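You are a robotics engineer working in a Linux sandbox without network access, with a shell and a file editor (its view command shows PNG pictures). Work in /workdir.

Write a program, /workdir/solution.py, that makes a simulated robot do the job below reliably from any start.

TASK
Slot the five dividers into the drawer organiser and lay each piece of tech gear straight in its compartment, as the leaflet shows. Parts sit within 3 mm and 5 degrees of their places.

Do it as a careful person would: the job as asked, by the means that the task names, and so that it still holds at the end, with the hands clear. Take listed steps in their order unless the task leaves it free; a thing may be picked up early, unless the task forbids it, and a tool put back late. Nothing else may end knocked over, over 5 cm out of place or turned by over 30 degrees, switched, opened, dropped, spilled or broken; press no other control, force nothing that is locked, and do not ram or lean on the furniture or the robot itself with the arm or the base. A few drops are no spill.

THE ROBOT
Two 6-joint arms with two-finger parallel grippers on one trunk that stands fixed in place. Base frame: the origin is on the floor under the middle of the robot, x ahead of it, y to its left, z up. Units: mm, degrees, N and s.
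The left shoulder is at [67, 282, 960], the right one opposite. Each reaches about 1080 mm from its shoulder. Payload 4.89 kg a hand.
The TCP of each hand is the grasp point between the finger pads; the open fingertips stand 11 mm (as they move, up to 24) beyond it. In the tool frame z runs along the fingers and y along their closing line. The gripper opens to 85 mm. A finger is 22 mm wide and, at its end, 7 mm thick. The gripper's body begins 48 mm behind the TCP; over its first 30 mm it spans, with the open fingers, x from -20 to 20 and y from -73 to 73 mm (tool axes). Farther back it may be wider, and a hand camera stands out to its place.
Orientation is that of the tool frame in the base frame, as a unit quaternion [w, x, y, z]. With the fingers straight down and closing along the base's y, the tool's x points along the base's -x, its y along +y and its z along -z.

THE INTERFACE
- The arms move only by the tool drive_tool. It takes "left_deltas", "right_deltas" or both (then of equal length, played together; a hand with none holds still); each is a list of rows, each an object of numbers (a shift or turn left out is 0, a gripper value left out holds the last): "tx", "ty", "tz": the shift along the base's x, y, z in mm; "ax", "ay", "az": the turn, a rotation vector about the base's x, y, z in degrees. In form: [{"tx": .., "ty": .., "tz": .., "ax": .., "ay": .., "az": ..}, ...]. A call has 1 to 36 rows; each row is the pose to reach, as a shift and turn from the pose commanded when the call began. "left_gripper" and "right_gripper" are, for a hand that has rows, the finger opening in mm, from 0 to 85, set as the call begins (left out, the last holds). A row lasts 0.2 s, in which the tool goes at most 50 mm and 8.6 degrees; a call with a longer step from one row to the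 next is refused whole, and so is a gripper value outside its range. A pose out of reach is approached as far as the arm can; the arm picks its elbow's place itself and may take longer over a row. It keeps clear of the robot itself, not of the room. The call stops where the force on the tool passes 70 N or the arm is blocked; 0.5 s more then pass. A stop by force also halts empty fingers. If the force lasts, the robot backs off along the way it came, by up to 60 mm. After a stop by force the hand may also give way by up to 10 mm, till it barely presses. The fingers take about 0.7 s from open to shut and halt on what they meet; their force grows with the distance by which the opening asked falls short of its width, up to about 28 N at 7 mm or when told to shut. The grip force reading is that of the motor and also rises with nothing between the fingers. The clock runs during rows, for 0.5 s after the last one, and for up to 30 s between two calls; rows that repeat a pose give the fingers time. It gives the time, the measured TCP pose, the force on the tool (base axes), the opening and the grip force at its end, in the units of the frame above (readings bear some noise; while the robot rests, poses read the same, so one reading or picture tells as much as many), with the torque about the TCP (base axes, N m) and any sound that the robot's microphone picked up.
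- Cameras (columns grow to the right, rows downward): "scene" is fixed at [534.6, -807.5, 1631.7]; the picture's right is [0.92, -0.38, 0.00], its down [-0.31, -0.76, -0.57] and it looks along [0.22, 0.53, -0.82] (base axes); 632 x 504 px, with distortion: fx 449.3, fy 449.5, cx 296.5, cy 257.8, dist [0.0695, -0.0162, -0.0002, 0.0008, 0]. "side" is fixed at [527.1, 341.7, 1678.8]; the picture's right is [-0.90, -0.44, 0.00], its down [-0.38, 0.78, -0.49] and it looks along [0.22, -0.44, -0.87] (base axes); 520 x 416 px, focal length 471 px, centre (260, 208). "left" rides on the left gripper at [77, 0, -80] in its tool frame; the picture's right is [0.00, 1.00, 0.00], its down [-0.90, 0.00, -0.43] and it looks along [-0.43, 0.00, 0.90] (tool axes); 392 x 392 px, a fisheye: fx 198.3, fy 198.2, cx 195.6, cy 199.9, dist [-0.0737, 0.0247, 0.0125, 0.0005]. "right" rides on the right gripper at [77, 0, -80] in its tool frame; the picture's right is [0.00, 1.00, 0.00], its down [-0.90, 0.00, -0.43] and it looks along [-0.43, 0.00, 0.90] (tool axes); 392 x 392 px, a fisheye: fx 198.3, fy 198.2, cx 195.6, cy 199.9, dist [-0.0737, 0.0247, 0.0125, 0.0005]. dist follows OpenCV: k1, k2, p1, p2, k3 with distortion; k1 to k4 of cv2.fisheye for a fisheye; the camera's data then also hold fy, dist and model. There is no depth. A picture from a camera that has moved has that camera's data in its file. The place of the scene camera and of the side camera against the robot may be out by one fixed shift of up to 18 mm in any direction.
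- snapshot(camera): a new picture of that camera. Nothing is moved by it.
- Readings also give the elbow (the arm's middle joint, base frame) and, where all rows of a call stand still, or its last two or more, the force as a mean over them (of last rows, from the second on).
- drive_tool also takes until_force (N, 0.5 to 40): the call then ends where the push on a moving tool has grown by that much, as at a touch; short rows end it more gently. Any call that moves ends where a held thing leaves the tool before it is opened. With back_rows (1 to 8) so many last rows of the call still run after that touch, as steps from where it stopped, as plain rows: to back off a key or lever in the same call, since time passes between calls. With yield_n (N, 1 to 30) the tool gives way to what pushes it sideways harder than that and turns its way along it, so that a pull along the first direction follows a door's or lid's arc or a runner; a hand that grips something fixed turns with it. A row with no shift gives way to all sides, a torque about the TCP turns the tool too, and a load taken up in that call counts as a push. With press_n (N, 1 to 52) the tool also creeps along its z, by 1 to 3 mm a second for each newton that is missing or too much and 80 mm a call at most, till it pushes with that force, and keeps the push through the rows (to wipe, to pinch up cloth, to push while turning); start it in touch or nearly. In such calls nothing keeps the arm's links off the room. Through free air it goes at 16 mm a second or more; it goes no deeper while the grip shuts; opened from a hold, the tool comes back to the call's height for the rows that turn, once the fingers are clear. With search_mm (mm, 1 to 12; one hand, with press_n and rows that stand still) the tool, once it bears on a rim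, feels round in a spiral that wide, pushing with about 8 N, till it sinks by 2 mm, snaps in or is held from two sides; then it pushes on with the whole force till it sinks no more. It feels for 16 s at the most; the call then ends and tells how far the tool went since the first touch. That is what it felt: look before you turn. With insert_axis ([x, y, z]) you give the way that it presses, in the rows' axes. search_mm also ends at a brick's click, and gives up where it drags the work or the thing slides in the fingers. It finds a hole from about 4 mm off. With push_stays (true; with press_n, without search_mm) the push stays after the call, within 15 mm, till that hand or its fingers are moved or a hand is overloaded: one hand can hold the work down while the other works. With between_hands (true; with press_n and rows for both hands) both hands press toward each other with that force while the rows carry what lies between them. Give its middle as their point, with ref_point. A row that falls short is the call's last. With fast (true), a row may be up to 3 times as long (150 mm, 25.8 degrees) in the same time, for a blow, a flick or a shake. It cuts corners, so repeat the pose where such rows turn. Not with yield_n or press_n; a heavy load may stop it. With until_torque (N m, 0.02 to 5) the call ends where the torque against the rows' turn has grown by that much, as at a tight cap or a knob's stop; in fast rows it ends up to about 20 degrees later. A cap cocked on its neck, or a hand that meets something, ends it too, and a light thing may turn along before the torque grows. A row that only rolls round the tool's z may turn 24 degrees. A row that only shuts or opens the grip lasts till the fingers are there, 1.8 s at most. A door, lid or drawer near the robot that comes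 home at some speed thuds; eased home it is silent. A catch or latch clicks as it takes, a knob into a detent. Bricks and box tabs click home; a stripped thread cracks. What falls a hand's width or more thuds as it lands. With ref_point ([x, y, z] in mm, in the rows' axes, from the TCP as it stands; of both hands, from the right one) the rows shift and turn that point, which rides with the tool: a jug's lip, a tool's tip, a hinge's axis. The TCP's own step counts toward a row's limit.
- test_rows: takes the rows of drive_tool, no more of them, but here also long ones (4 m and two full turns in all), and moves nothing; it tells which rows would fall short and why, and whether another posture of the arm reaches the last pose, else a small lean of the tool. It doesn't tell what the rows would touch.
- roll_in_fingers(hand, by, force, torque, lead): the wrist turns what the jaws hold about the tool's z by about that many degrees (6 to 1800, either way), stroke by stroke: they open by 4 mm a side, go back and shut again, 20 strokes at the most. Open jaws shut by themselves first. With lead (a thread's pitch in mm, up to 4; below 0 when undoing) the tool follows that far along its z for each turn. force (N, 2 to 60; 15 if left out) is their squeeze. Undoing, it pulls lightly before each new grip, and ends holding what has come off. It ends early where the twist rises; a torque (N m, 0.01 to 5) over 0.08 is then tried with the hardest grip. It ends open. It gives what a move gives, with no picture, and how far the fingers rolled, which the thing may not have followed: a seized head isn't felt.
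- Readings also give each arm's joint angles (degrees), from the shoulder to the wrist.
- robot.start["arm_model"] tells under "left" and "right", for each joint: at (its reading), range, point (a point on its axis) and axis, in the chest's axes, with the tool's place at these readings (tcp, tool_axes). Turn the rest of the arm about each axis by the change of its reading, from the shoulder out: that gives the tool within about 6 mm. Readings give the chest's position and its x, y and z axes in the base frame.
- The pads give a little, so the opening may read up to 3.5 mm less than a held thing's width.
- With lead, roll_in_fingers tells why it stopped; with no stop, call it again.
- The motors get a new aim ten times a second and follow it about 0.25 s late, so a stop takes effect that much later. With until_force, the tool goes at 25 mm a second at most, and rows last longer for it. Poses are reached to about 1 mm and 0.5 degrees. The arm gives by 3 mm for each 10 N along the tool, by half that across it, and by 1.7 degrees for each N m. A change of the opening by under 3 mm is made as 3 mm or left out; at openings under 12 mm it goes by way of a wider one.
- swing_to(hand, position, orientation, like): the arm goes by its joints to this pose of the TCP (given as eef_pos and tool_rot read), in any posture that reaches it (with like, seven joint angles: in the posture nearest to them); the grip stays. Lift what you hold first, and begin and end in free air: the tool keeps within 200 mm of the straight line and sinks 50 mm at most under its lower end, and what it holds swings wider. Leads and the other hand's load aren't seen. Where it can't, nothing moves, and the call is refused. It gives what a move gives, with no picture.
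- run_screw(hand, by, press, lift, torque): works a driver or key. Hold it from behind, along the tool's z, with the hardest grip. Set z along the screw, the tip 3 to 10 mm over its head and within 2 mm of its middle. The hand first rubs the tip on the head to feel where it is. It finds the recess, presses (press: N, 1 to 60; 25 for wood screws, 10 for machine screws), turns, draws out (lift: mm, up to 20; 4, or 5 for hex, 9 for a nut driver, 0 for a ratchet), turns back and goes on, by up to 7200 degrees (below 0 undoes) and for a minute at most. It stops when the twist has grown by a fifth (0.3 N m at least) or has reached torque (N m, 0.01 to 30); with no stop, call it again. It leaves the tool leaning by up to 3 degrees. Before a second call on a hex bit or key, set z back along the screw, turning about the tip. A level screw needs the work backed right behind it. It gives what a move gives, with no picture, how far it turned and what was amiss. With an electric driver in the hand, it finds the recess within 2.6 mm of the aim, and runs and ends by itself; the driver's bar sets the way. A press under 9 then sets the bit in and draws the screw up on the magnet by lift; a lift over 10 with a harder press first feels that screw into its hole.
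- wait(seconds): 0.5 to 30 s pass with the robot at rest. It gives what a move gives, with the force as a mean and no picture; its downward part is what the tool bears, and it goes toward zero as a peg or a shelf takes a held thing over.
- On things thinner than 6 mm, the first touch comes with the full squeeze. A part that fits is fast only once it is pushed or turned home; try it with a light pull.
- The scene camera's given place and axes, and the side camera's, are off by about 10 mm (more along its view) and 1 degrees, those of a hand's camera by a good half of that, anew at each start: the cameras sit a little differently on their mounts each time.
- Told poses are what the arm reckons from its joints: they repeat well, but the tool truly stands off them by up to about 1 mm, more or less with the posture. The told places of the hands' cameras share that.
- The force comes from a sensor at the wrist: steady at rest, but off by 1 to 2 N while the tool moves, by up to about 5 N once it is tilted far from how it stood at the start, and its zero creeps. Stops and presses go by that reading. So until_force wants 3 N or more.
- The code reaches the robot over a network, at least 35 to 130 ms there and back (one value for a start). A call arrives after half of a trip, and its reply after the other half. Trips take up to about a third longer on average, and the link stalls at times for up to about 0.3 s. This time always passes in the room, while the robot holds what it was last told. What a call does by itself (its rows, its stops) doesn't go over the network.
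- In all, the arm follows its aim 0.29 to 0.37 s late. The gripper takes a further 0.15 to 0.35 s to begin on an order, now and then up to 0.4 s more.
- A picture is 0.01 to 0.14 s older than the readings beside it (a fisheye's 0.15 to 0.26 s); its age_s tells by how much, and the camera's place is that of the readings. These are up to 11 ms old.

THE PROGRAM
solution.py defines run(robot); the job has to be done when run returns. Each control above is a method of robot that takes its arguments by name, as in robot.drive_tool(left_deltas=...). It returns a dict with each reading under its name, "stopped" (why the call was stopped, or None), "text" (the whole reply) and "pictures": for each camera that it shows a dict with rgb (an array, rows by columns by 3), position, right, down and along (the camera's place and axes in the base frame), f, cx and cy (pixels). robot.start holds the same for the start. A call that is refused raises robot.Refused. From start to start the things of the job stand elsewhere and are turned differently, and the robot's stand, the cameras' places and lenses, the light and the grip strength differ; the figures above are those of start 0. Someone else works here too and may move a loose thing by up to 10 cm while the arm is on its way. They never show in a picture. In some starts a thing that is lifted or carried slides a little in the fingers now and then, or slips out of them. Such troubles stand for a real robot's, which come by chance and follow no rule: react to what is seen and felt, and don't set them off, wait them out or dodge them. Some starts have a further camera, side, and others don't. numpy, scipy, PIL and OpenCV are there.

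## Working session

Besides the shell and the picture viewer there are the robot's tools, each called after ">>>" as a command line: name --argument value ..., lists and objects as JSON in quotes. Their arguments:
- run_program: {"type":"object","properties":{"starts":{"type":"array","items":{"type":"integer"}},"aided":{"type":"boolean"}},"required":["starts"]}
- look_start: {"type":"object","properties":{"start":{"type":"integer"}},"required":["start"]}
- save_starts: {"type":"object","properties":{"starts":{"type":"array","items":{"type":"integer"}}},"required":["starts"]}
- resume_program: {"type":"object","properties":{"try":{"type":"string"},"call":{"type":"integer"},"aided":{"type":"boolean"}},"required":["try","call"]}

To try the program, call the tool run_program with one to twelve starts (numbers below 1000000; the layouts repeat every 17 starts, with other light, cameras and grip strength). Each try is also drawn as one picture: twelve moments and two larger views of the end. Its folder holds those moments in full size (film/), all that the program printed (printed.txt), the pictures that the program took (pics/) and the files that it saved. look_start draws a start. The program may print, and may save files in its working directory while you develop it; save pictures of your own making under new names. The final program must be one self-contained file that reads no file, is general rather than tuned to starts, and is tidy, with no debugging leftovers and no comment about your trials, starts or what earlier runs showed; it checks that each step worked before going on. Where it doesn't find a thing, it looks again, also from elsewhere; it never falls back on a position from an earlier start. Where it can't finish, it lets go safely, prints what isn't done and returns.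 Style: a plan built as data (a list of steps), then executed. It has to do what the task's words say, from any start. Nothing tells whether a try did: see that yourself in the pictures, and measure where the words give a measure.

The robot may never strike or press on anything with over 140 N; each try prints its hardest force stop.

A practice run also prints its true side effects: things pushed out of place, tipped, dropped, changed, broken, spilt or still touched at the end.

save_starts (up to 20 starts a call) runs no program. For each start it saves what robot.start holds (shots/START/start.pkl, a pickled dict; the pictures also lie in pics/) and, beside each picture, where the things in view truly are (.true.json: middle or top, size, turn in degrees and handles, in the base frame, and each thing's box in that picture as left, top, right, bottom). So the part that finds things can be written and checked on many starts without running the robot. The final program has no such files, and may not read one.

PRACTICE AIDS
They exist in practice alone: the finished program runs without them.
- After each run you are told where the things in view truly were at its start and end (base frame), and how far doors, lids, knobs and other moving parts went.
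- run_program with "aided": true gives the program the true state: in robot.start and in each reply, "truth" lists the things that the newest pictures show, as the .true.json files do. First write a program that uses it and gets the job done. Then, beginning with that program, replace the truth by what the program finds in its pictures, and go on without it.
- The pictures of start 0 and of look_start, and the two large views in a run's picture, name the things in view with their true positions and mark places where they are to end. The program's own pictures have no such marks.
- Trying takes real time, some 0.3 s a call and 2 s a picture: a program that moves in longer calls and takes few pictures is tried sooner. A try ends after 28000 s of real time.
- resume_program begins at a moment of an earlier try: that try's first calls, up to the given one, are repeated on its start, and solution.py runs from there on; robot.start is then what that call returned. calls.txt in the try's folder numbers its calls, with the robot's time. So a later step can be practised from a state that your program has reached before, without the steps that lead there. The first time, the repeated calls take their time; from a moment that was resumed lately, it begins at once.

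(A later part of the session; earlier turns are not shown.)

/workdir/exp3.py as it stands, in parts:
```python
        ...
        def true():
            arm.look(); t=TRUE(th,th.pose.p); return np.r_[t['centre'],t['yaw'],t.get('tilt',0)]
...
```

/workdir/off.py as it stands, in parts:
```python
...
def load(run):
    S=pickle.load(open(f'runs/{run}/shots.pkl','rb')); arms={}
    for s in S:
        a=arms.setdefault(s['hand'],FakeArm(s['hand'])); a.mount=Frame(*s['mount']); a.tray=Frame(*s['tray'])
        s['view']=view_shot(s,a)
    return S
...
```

```bash
cd /workdir && cat exp3.py; echo ----; cat runs/014_start1/log.txt | head -120; tail -5 runs/014_start1/calls.txt; ls runs/014_start1
```

```text
import devrun, pickle
from core import *
from devrun import LOG,TAG,NOTE,TRUE
def run(robot):
    job=Job(devrun.Spy(robot)); arm=job.right
    job.take_bearings(job.right); job.find_rack(); job.survey(job.right); job.left.tray=arm.tray; job.arms=[arm]
    for name in ('battery case','mouse','tripod'):
        th=[t for t in job.gear if t.name==name][0]
        job.put_in(th)
        def true():
            arm.look(); t=TRUE(th,th.pose.p); return np.r_[t['centre'],t['yaw'],t.get('tilt',0)]
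        for force,opening,d in ((3,0,(0,6,0)),(8,0,(0,-6,0)),(6,18,(5,0,0)),(6,18,(0,0,10))):
            x=-15 if name!='battery case' else 0
            base=th.pose@Frame([x,0,th.size[2]+tip_length(opening)],tool_axes(90 if abs(wrap(th.pose.yaw+90))<90 else -90))
            job.travel(arm,base.shifted(8*UP),opening=opening); a=true()
            hit=arm.feel(base.shifted(-8*UP),3); z=arm.pose.p[2]-base.p[2]
            arm.drive([arm.aim]*5,press_n=force); arm.aim=arm.pose; f0=arm.force
            move=th.pose@flat(*d)@th.pose.inverse()
            arm.drive(arm.line(arm.aim,move@arm.aim,0.03 if d[2]==0 else .2)+[move@arm.aim]*2,press_n=force); f1=arm.force; arm.aim=arm.pose
            arm.go(arm.aim.shifted(25*UP),speed=.3); b=true()
            LOG(name,force,opening,d,'hit',hit,round(z,1),f0.round(1),f1.round(1),'moved',((b-a)[:3]@th.pose.R).round(1),(b-a)[3:])
----
[8] ['stopped', 'text', 't', 'left_eef_pos', 'left_tool_rot', 'left_force', 'left_mean force', 'left_wrist_torque', 'left_gripper_width', 'left_finger_force', 'left_joint angles', 'left_elbow', 'right_eef_pos', 'right_tool_rot', 'right_force', 'right_mean force', 'right_wrist_torque', 'right_gripper_width', 'right_finger_force', 'right_joint angles', 'right_elbow', "right joints allow a turn about the tool's z of", 'chest position', 'chest axes', 'truth', 'pictures']
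[21] right [ -5.23   1.38 -15.98] [-0.04 -0.02  0.22] [ 725.26 -196.61  739.  ] 0.63 0.9951881215164677
[28] rack [ 878.2 -285.8  743. ] -90.54 0.9808848966948776
[28] leaflet [1001.2 -214.3  739. ] -0.14 0.8075200027465231
[34] survey ['battery case', 'microphone', 'mouse', 'tripod', 'earbud case', 'action camera', 'charger']
[53] left [-0.41  4.54 -0.49] [ 0.52 -0.29  0.03] [ 723.09 -196.27  739.9 ] 0.4 0.9559116378499396
[59] survey ['battery case', 'microphone', 'card safe', 'mouse', 'tripod', 'power bank', 'earbud case', 'charger', 'action camera', 'white carton', 'phone clamp', 'green carton']
[59] long divider 1 right cost 0.4 open 14.0 [89.  0. -0.  0.] [ 0.   0.  32.3]
[62]   sight [ 0.2 -0.1  0. ] -0.1 0.95
[66]   closed 4.1 18.7 [ 0.3 -0.2  0. ] [0.05 0.05 0.02]
[67]   held [ 1.  -0.2 -1.8  0.   1.8 -0. ] 0.98 446 truth [0.8 0.5 1. ] -0 [354.0, 4.0, 28.0]
[70]   held [ 1.   0.7 -0.5 -0.3 -2.8  0. ] 0.62 441 truth [0.3 0.4 1.3] 0 [354.0, 4.0, 28.0]
[72]   twist -0.0
[73]   down True [-0.2  0.5 -0.1] 4.1
[77]   check [0.5 0.2 0. ] 0.0 0.96 truth [ 0.  -0.3  1. ] 0 [354.0, 4.0, 28.0]
[77] long divider 2 right cost 0.4 open 14.0 [89.  0. -0.  0.] [ 0.   0.  32.3]
[79]   sight [-0.6  0.2  0. ] -0.1 0.97
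[83]   closed 4.1 18.7 [-0.6 -0.1 -0.3] [-0.01 -0.05  0.01]
[84]   held [ 0.3 -0.3 -1.7  0.1  1.8  0.1] 0.98 440 truth [0.1 0.6 0.5] -1 [354.0, 4.0, 28.0]
[87]   held [ 0.9  0.3 -0.2 -0.1 -0.9  0. ] 0.8 433 truth [0.3 0.6 1. ] -0 [354.0, 4.0, 28.0]
[89]   twist 0.01
[90]   down True [-0.1  0.5  0.5] 4.1
[94]   check [-0.3  0.4  0. ] -0.0 0.97 truth [-0.3  0.7  1. ] 0 [354.0, 4.0, 28.0]
[94] short divider 1 right cost 0.3 open 14.0 [89.  0. -0.  0.] [ 0.   0.  32.3]
[96]   sight [0.2 0.4 0. ] -0.1 0.98
[100]   closed 4.1 18.0 [-0.2 -0.4 -0.3] [0.05 0.   0.02]
[101]   held [-1.1  0.  -0.4 -0.   1.1  0. ] 0.99 372 truth [0.8 0.7 0.9] 0 [230.0, 4.0, 28.0]
[104]   held [-0.5  0.8 -1.6 -0.3  0.   0.1] 0.99 371 truth [ 0.7 -0.   0.7] 0 [230.0, 4.0, 28.0]
[106]   twist 0.01
[107]   down True [0.4 0.5 0.2] 4.1
[111]   check [ 1.2 -1.1  0. ] 0.0 0.99 truth [-0.5 -0.2  1. ] 0 [230.0, 4.0, 28.0]
[111] short divider 2 right cost 0.3 open 14.0 [89.  0. -0.  0.] [ 0.   0.  32.3]
[113]   sight [-0.1  0.3  0. ] 0.0 0.99
[117]   closed 4.1 18.2 [-0.2 -0.1 -0.6] [ 0.02 -0.05  0.  ]
[118]   held [-0.7 -0.  -0.8 -0.   0.6  0.1] 0.99 372 truth [ 0.5 -0.1  0.8] 0 [230.0, 4.0, 28.0]
[121]   held [-1.   0.8 -2.2 -0.3  0.4  0.1] 0.97 375 truth [ 0.4 -0.5  0.4] -0 [230.0, 4.0, 28.0]
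[123]   twist 0.04
[124]   down True [ 0.1 -0.5  0.2] 4.1
[128]   check [ 0.4 -0.3  0. ] 0.1 0.99 truth [0.3 0.4 1. ] 0 [230.0, 4.0, 28.0]
[128] short divider 3 right cost 1.4 open 18.75 [89. -0. -3.  0.] [-0.  -0.7 32.6]
[130]   sight [0.1 0.4 0. ] -0.1 0.99
[134]   closed 4.1 18.6 [ 0.1  0.3 -0.5] [-0.06  0.    0.  ]
[135]   held [-1.  -0.1 -0.6  0.   1.   0.2] 0.96 372 truth [ 0.2 -0.3  0.9] -1 [230.0, 4.0, 28.0]
[138]   held [-0.   0.8 -1.4 -0.3 -0.7  0.1] 0.95 379 truth [-0.1 -0.1  0.5] 0 [230.0, 4.0, 28.0]
[140]   twist -0.01
[141]   down True [ 0.1 -0.3  0.1] 4.1
[145]   check [ 0.6 -0.7  0. ] -0.0 0.97 truth [-0. -0.  1.] 0 [230.0, 4.0, 28.0]
[145] green carton right cost 0.4 open 64.0 [95.  0. -0.  0.] [ 0.  0. 31.]
[147]   sight [-1.4 -0.5  0. ] 0.9 0.97
[151]   closed 49.7 9.8 [-0.2 -0.7  2.5] [-0.01  0.02  0.  ]
[152]   held [-0.7 -0.   3.3  0.1  0.1  0.8] 0.93 320 truth [-0.3  0.3 -0.3] -1 [88.0, 50.0, 34.0]
[155]   held [ 1.4 -1.4 -2.9 -1.7 -1.3 -0.2] 0.89 340 truth [-0.1  0.3 -0.7] -1 [88.0, 50.0, 34.0]
[157]   down True [0.3 0.4 1.3] 49.7
[161]   check [ 0.5 -0.6  0. ] -0.3 0.97 truth [-0.2 -1.1  1. ] -1 [88.0, 50.0, 34.0]
[161] white carton left cost 1.1 open 44.0 [-32.   0.  -0.   0.] [ 0.   0.  28.4]
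[164]   sight [-0.4 -0.   0. ] -0.1 0.84
[168]   closed 30.0 10.1 [ 0.  -0.1  0.8] [0.   0.01 0.01]
[169]   held [-1.4 -0.3  0.3 -0.5  1.1 -0.2] 0.78 301 truth [-2.4  0.1  0.3] 0 [96.0, 30.0, 24.0]
[172]   held [-1.6 -0.6  0.2  0.3  0.7 -0.3] 0.78 293 truth [-2.1 -0.3  0.2] 1 [96.0, 30.0, 24.0]
[174]   down True [-0.1 -0.  -0.5] 30.0
[178]   check [-0.9  1.7  0. ] 0.4 0.98 truth [-1.7  1.3  0.1] 1 [96.0, 30.0, 24.0]
[178] mouse right cost 1.0 open 69.0 [-23.   0.  -0.   0.] [-12.    0.   25.9]
[181]   sight [ 0.2 -0.2  0. ] 1.1 0.76
[185]   closed 53.5 21.6 [ 0.5 -0.2 -0.6] [0.01 0.06 0.01]
[186]   held [-1.1  0.2 -0.2 -0.   2.9  2.5] 0.53 207 truth [ 0.5 -0.2  0.7] -2 [95.0, 56.0, 31.0]
[189]   held [ 0.7  0.9 -4.2 -1.   7.3  3.2] 0.62 218 truth [-0.1  0.7  1. ] -2 [95.0, 56.0, 31.0]
[191]   down True [ 0.1  0.9 12.3] 53.5
[195]   check [-3.2 -0.9  0. ] -2.1 0.85 truth [-2.5 -0.9  0.5] -2 [95.0, 56.0, 31.0]
[195] battery case right cost 1.1 open 47.0 [-103.    0.   -0.    0.] [ 0.   0.  27.1]
[197]   sight [ 0.2 -0.6  0. ] -0.2 0.98
[201]   closed 32.9 19.7 [ 0.3 -0.2 -0.5] [0.04 0.04 0.03]
[202]   held [-1.2  0.6  0.  -0.   1.   0.3] 1.0 154 truth [-2.  -0.1  0.4] 0 [58.0, 33.0, 20.0]
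[205]   held [-2.9  0.5  0.8  0.1  1.5  0.1] 0.94 147 truth [-1.5  0.4 -0.1] 0 [58.0, 33.0, 20.0]
[207]   down True [-0.   1.1  0.5] 32.9
[211]   check [-2.  -1.7  0. ] -0.1 0.95 truth [-2.1 -0.8  1. ] 0 [58.0, 33.0, 20.0]
[211] charger right cost 0.4 open 44.0 [67.  0. -0.  0.] [ 0.   0.  35.4]
[213]   sight [-1.6  1.8  0. ] 1.2 0.93
[217]   closed 30.0 18.9 [ 0.4 -0.5 -0.2] [0.07 0.09 0.03]
[218]   held [ 0.1  0.1  1.1 -0.2 -1.1  0. ] 0.91 88 truth None
[221]   held [-0.   0.5  0.5 -0.7 -0.1 -0.2] 1.0 88 truth None
[223]   down True [0.5 0.5 1.4] 30.0
[227]   check [ 1.7 -0.3  0. ] 0.1 0.92 truth None
[227] phone clamp left cost 5.5 open 49.0 [ 70.  -4. -11.   0.] [ 0.   2.5 30.1]
[230]   sight [1.3 0.5 0. ] -0.5 0.71
[234]   closed 34.1 22.3 [-0.7 -0.7  0.7] [ 0.12 -0.06  0.  ]
[235]   held [-2.2 -1.8  5.9 -3.8  0.3  1.5] 0.64 490 truth [ 0.3 -1.8 -3.3] 0 [60.0, 32.0, 33.0]
[238]   held [ 1.1 -1.7  1.2 -4.9 -1.5 -0.4] 0.5 494 truth [ 0.6 -0.9 -3.1] 0 [60.0, 32.0, 33.0]
[240]   down True [-0.5 -0.2  6.7] 34.1
[244]   check [-0.6  1.   0. ] -0.4 0.83 truth [ 0.1 -0.2 -0.4] -0 [60.0, 32.0, 33.0]
[244] card safe right cost 3.3 open 46.75 [-32.  -8. -19.   0.] [ 4.2  0.6 30.6]
[249]   sight [-1.9 -0.8  0. ] 0.6 0.91
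[253]   closed 32.4 20.3 [-0.4 -0.1 -0.9] [ 0.   -0.08  0.01]
[254]   held [-1.   1.1  2.4  0.9  2.2  0.7] 1.0 151 truth [-1.   0.2 -0.9] -1 [62.0, 32.0, 21.0]
[257]   held [-0.5  1.2  2.3  0.4  0.3 -0.1] 0.98 151 truth [-1.4 -0.  -1.1] -1 [62.0, 32.0, 21.0]
[259]   down True [0.7 0.7 3.1] 32.4
[263]   check [-1.9 -1.9  0. ] -0.0 1.0 truth [-1.4 -0.8  0.5] -1 [62.0, 32.0, 21.0]
[263] earbud case right cost 1.5 open 46.0 [31. -5.  9.  0.] [ 2.1  0.  29.8]
[265]   sight [-0.7  0.2  0. ] 2.3 0.68
[269]   closed 31.9 19.0 [ 0.9 -0.6 -0.7] [0.07 0.13 0.  ]
[270]   held [-0.8  0.4  0.7 -0.5  2.7  1.3] 0.97 105 truth None
[273]   held [ 0.6  0.4 -1.3 -0.3  4.4  0.5] 0.89 123 truth None
[275]   down True [-0.3  0.7 -0.2] 31.9
[279]   check [-2.2 -0.1  0. ] 0.2 0.68 truth None
[279] action camera right cost 7.5 open 43.75 [-106.    5.  -17.    0.] [-8.8 -0.2 47. ]
[281]   sight [-0.5  1.2  0. ] 0.8 0.59
[285]   closed 27.6 22.4 [-0.5  1.   3.6] [-0.02  0.06 -0.06]
[286]   held [ 1.4 -0.1  0.7  0.2 -1.1 -0.5] 0.77 95 truth [ 1.9 -0.2 -5.2] 0 [60.0, 32.0, 42.0]
[289]   held [-0.6  0.1  1.7 -0.9 -1.6 -0.3] 0.94 63 truth [ 2.1  0.2 -5.3] 0 [60.0, 32.0, 42.0]
[291]   down True [-0.2  0.4  6.5] 25.9
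[295]   check [1.4 1.2 0. ] -0.2 0.78 truth [1.4 0.4 1. ] 0 [60.0, 32.0, 42.0]
[295] power bank right cost 0.3 open 64.0 [ 1.  0. -0.  0.] [ 0.  0. 26.]
[297]   sight [-1.4 -0.1  0. ] -0.2 0.86
[301]   closed 49.9 21.0 [-0.2  0.  -0.1] [-0.04 -0.01  0.02]
[302]   held [-1.2  0.9  2.5 -1.3 -0.1  0.1] 0.96 227 truth [-0.6 -0.6 -0.4] 0 [92.0, 50.0, 24.0]
[305]   held [-0.1  0.8 -1.1 -0.4  3.1  0.9] 0.86 230 truth [-0.9  0.2 -1. ] -0 [92.0, 50.0, 24.0]
[307]   down True [-0.1  1.   1.7] 49.9
[311]   check [-1.   1.5  0. ] 0.9 0.73 truth [-1.8  0.4  1. ] 0 [92.0, 50.0, 24.0]
[311] tripod right cost 0.3 open 40.0 [-84.   0.  -0.   0.] [ 6.   0.  26.2]
[313]   sight [0.3 0.1 0. ] -1.1 0.71
[317]   closed 25.9 20.8 [ 1.3 -0.4 -0.3] [0.06 0.19 0.02]
342 755.3 s drive_tool
343 757.2 s drive_tool
344 763.0 s drive_tool
345 763.1 s snapshot
346 766.6 s drive_tool
calls.txt
film
film.png
log.txt
pics
printed.txt
shots.pkl
solution.py
```

```bash
cd /workdir && cat exp1.py | head -60; cat runs/013_start0/printed.txt | head -80; grep -h STOP runs/*/log.txt | cut -c1-200 | sed 's/\[[0-9]*\]//' | sort | uniq -c | sort -rn | head -20
```

```text
import devrun, core
from core import *
from devrun import LOG
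def exp(robot):
    J=Job(robot); a=J.right; J.take_bearings(a); J.find_rack()
    for th,offs in ((J.dividers[0],[(0,0),(2.5,0),(-2.5,0),(0,3),(0,0)]),(J.dividers[1],[(0,0)]),(J.dividers[2],[(2.5,0),(-2.5,0),(0,3),(0,0)])):
        g,goal=J.choose(th); J.sight(th,g); J.take(th,g)
        tool=goal@g.hold
        J.travel(a,tool.shifted(52*UP)); J.held(th,a,g.hold)
        for dx,dy in offs:
            t=tool.shifted(goal.R@[dx,dy,0]); a.go(t.shifted(45*UP),t.shifted(36*UP)); f0,t0=a.force,a.torque; LOG(th.name,dx,dy)
            for h in (33,30,28,26,23,19)+((12,6,1,-2) if (dx,dy)==(0,0) else ()):
                a.go(t.shifted(h*UP),speed=0.1,rest=3)
                LOG('   ',h,round((a.pose.p-t.p)[2],1),((a.force-f0)@goal.R).round(1),((a.torque-t0)@goal.R).round(2))
                if (a.force-f0)[2]>12: break
            if (dx,dy)!=(0,0) or len(offs)>4 and offs.index((dx,dy))==0 and not hasattr(J,'x'):
                J.x=1; a.go(t.shifted(50*UP),speed=0.2); J.held(th,a,g.hold)
        a.set_fingers(8); a.load=None; th.pose=goal; a.go(a.aim.shifted(45*UP),speed=.3)
core.run=exp
run=devrun.run
[21 45s] right [0.09 0.85 3.59] [ 0.23 -0.18  0.2 ] [ 728.87 -208.3   738.9 ] -1.23 0.9856469502900905
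[28 59s] rack [ 889.6 -209.9  742.9] -89.98 0.9875211575806863
[28 59s] leaflet [1001.7 -204.4  738.9] -0.02 0.8586497015930795
[30 65s]   sight [0.9 0.3 0. ] -0.1 0.99
[34 75s]   closed 4.0 24.0 [-0.6 -0.  -0.3] [ 0.01 -0.11 -0.02]
[35 75s]   held [ 0.9  0.1 -2.7 -0.  -1.   0.1] 0.98 463
[36 77s]   lifted 4.0 24.1 [-0.9  0.4 -1.2] [-0.03 -0.12 -0.02]
[38 80s]   held [-0.6 -1.   2.5  0.3 -5.4  0.4] 0.75 449
[39 82s] long divider 1 0 0
[40 83s]     33 33.0 [ 0.5 -0.1 -0.3] [-0.    0.09  0.01]
[41 85s]     30 30.0 [ 0.2 -0.6  0.3] [0.08 0.03 0.  ]
[42 86s]     28 27.9 [ 0.1 -0.  -0. ] [ 0.02  0.   -0.01]
[43 88s]     26 25.7 [ 0.4  0.1 -0. ] [-0.    0.04  0.02]
[44 90s]     23 23.3 [ 0.6 -0.2  0.1] [-0.    0.05  0.  ]
[45 91s]     19 19.3 [ 0.7 -0.3  0. ] [0.04 0.1  0.  ]
[46 93s]     12 12.3 [ 0.6  0.2 -0.3] [-0.06  0.08  0.  ]
[47 95s]     6 6.1 [ 0.5 -0.3 -0.2] [0.08 0.07 0.  ]
[48 96s]     1 1.0 [-0.1 -0.9 -0.1] [ 0.12 -0.03  0.  ]
[49 98s]     -2 0.3 [ 0.6 -1.9  4. ] [ 0.11 -0.02  0.  ]
[51 101s]   held [ 0.8 -0.7  2.9  0.2 -5.5  0.3] 0.67 440
[52 102s] long divider 1 2.5 0
[53 104s]     33 33.3 [-0.4 -0.4  0.9] [ 0.06 -0.03  0.02]
[54 106s]     30 30.3 [-0.1 -0.2  1. ] [ 0.   -0.12  0.01]
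[55 107s]     28 28.8 [-0.2 -0.5  1.5] [ 0.07 -0.26  0.01]
[56 109s]     26 26.3 [-0.7 -0.4  1.7] [ 0.08 -0.24  0.01]
[57 110s]     23 23.9 [-0.3 -0.5  2.3] [ 0.06 -0.26  0.01]
[58 112s]     19 19.9 [-1.  -0.5  1.7] [ 0.06 -0.32  0.  ]
[60 114s]   held [-0.  -0.8  0.4  0.3  0.7  0.3] 0.6 447
[61 116s] long divider 1 -2.5 0
[62 117s]     33 33.7 [ 0.4  0.3 -0.2] [-0.06  0.04  0.01]
[63 119s]     30 30.6 [ 0.1 -0.2  0.2] [ 0.   -0.04  0.03]
[64 120s]     28 28.6 [ 0.7 -0.1  0.1] [-0.    0.08  0.02]
[65 122s]     26 26.6 [ 0.5 -0.1 -0.2] [0.01 0.05 0.02]
[66 124s]     23 23.6 [ 0.   0.2 -0.2] [-0.06 -0.01  0.02]
[67 125s]     19 19.8 [0.3 0.5 0. ] [-0.09 -0.02  0.03]
[69 127s]   held [ 0.8 -0.9  3.6  0.3 -7.2  0.3] 0.7 443
[70 129s] long divider 1 0 3
[71 130s]     33 33.7 [-0.5  1.   1.2] [-0.13 -0.17 -0.01]
[72 132s]     30 30.7 [-0.5  0.7  1.4] [-0.1 -0.1  0. ]
[73 134s]     28 28.8 [0.4 0.6 1.2] [-0.11  0.02  0.  ]
[74 135s]     26 27.9 [0.4 0.  3.8] [-0.11  0.02 -0.01]
[75 137s]     23 27.9 [ 1.1 -2.1 11.2] [-0.15  0.03  0.  ]
[76 138s]     19 27.9 [ 2.  -4.6 19.7] [-0.19  0.12 -0.01]
[78 140s]   held [ 0.8 -1.1  3.   0.4 -3.9  0.4] 0.77 443
[79 142s] long divider 1 0 0
[80 144s]     33 33.2 [-0.7 -0.4 -0.2] [ 0.09 -0.11 -0.02]
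[81 145s]     30 30.0 [ 0.1 -0.3  0.2] [ 0.02  0.05 -0.01]
[82 147s]     28 28.2 [-0.1  0.1  0.4] [-0.    0.03 -0.01]
[83 148s]     26 25.9 [ 0.2  0.1 -0.3] [0.03 0.03 0.  ]
[84 150s]     23 23.0 [ 0.1 -0.3  0.1] [0.08 0.07 0.  ]
[85 152s]     19 18.7 [ 0.6 -0.3  0.5] [0.03 0.13 0.  ]
[86 153s]     12 12.1 [-0.1 -0.4  0.1] [ 0.08  0.01 -0.01]
[87 155s]     6 6.3 [ 0.4 -0.2  0.2] [ 0.03  0.11 -0.01]
[88 157s]     1 1.3 [ 0.1 -0.4  0.2] [ 0.03  0.06 -0.01]
[89 158s]     -2 -0.2 [ 0.3 -1.3  3.7] [ 0.07 -0.01 -0.01]
[93 166s]   sight [0.2 0.2 0. ] -0.1 0.97
[97 176s]   closed 4.0 24.7 [-0.6  0.5  0.1] [-0.06 -0.1   0.  ]
[98 176s]   held [ 0.7  0.2 -2.1 -0.1 -0.1  0.1] 0.98 457
[99 178s]   lifted 4.0 24.5 [-0.5  0.5 -0.6] [-0.07 -0.1  -0.01]
[101 180s]   held [-0.4 -0.9  0.9  0.3 -1.4  0.4] 0.59 451
[102 182s] long divider 2 0 0
[103 184s]     33 32.9 [0.  1.  0.4] [-0.17  0.01 -0.01]
[104 185s]     30 30.3 [-0.4  0.4  0.3] [-0.05 -0.03  0.01]
[105 187s]     28 28.0 [-0.  -0.1  0.8] [-0.03  0.04  0.  ]
[106 188s]     26 25.8 [-0.2  0.1  0.2] [-0.06 -0.    0.01]
[107 190s]     23 22.6 [-0.1 -0.   0.5] [-0.02 -0.    0.  ]
[108 192s]     19 19.3 [0.4 0.2 0.8] [-0.04  0.11  0.01]
[109 194s]     12 12.4 [-0.1  0.2  0.6] [-0.06  0.01  0.01]
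[110 195s]     6 6.1 [ 0.2 -0.1  0. ] [-0.02  0.07 -0.02]
[111 197s]     1 1.3 [0.1 0.6 0.3] [-0.1   0.02 -0.01]
[112 199s]     -2 0.1 [ 0.7 -0.5  3.4] [-0.08  0.12  0.  ]
[116 206s]   sight [0.5 0.2 0. ] -0.1 1.0
[120 216s]   closed 4.0 24.5 [-0.2  0.4  0.8] [-0.1  -0.06  0.  ]
[121 216s]   held [ 0.4 -0.1 -2.2  0.  -0.9 -0. ] 0.99 442
[122 218s]   lifted 4.0 24.1 [-0.5  0.5 -0.3] [-0.08 -0.04 -0.02]
[124 223s]   held [ 1.3 -0.2  0.6  0.  -0.7  0. ] 0.9 432
[125 224s] short divider 1 2.5 0
[126 226s]     33 33.3 [-0.2 -0.7  0.4] [ 0.06 -0.05  0.  ]
[127 228s]     30 30.2 [ 0.4 -0.4  0.4] [0.05 0.02 0.  ]
[128 229s]     28 28.7 [0.4 0.3 2.2] [ 0.01 -0.28  0.06]
      1     STOP stopped in row 9 (right hand): the held thing left the tool; the commanded pose is now the measured one
```

View /workdir/start0/pics/000_scene.png

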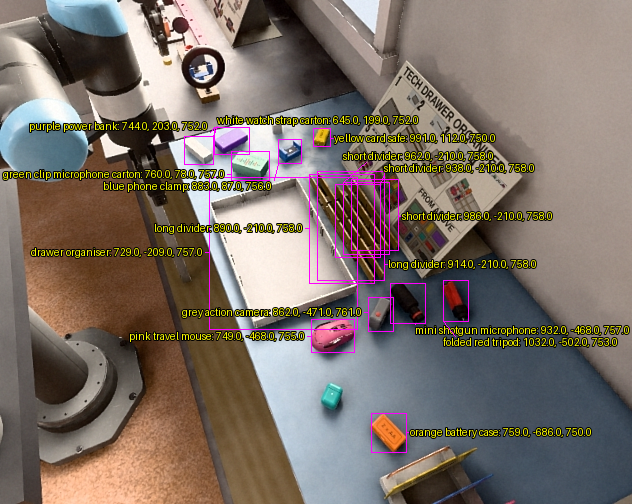

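```bash
cd /workdir && python - <<'E'
import json,glob,numpy as np
for k in range(17):
    T={}
    for f in glob.glob(f'shots/{k}/pics/*.true.json'):
        for t in json.load(open(f))['things']: T[t['name'],tuple(t['centre'])]=t
    W=list(T.values())
    tr=[t for t in W if 'organiser' in t['name']][0]
    g=np.array([t['centre'] for t in W if 'organiser' not in t['name'] and 'divider' not in t['name']])
    print(k,tr['centre'],tr['yaw'],'gear x',g[:,0].min(),g[:,0].max(),'y',g[:,1].min(),g[:,1].max(), len(W))
print([t['name'] for t in W])
E
```

```text
0 [729.0, -209.0, 757.0] -91.0 gear x 645.0 1032.0 y -686.0 203.0 16
1 [725.0, -197.0, 757.0] -89.0 gear x 631.0 1030.0 y -647.0 171.0 16
2 [732.0, -202.0, 757.0] -89.0 gear x 634.0 977.0 y -682.0 205.0 16
3 [740.0, -216.0, 757.0] -88.0 gear x 646.0 963.0 y -574.0 233.0 16
4 [727.0, -126.0, 757.0] -88.0 gear x 639.0 899.0 y -587.0 341.0 16
5 [730.0, -212.0, 757.0] -95.0 gear x 618.0 970.0 y -682.0 186.0 16
6 [721.0, -220.0, 757.0] -90.0 gear x 656.0 1041.0 y -610.0 224.0 16
7 [712.0, -186.0, 757.0] -90.0 gear x 633.0 969.0 y -573.0 234.0 16
8 [730.0, -218.0, 757.0] -85.0 gear x 667.0 968.0 y -630.0 213.0 16
9 [736.0, -110.0, 757.0] -90.0 gear x 625.0 970.0 y -542.0 282.0 16
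10 [730.0, -125.0, 757.0] -90.0 gear x 642.0 1028.0 y -556.0 281.0 16
11 [721.0, -77.0, 757.0] -91.0 gear x 659.0 1030.0 y -563.0 299.0 16
12 [736.0, -210.0, 757.0] -90.0 gear x 627.0 1019.0 y -646.0 220.0 16
13 [714.0, -134.0, 757.0] -91.0 gear x 645.0 950.0 y -557.0 317.0 16
14 [718.0, -217.0, 757.0] -91.0 gear x 656.0 1037.0 y -652.0 187.0 16
15 [726.0, -216.0, 757.0] -91.0 gear x 659.0 956.0 y -630.0 205.0 16
16 [720.0, -207.0, 757.0] -91.0 gear x 634.0 878.0 y -692.0 218.0 16
['drawer organiser', 'long divider', 'long divider', 'short divider', 'short divider', 'short divider', 'pink travel mouse', 'green clip microphone carton', 'purple power bank', 'mini shotgun microphone', 'white watch strap carton', 'folded red tripod', 'blue phone clamp', 'orange battery case', 'grey action camera', 'yellow card safe']
```

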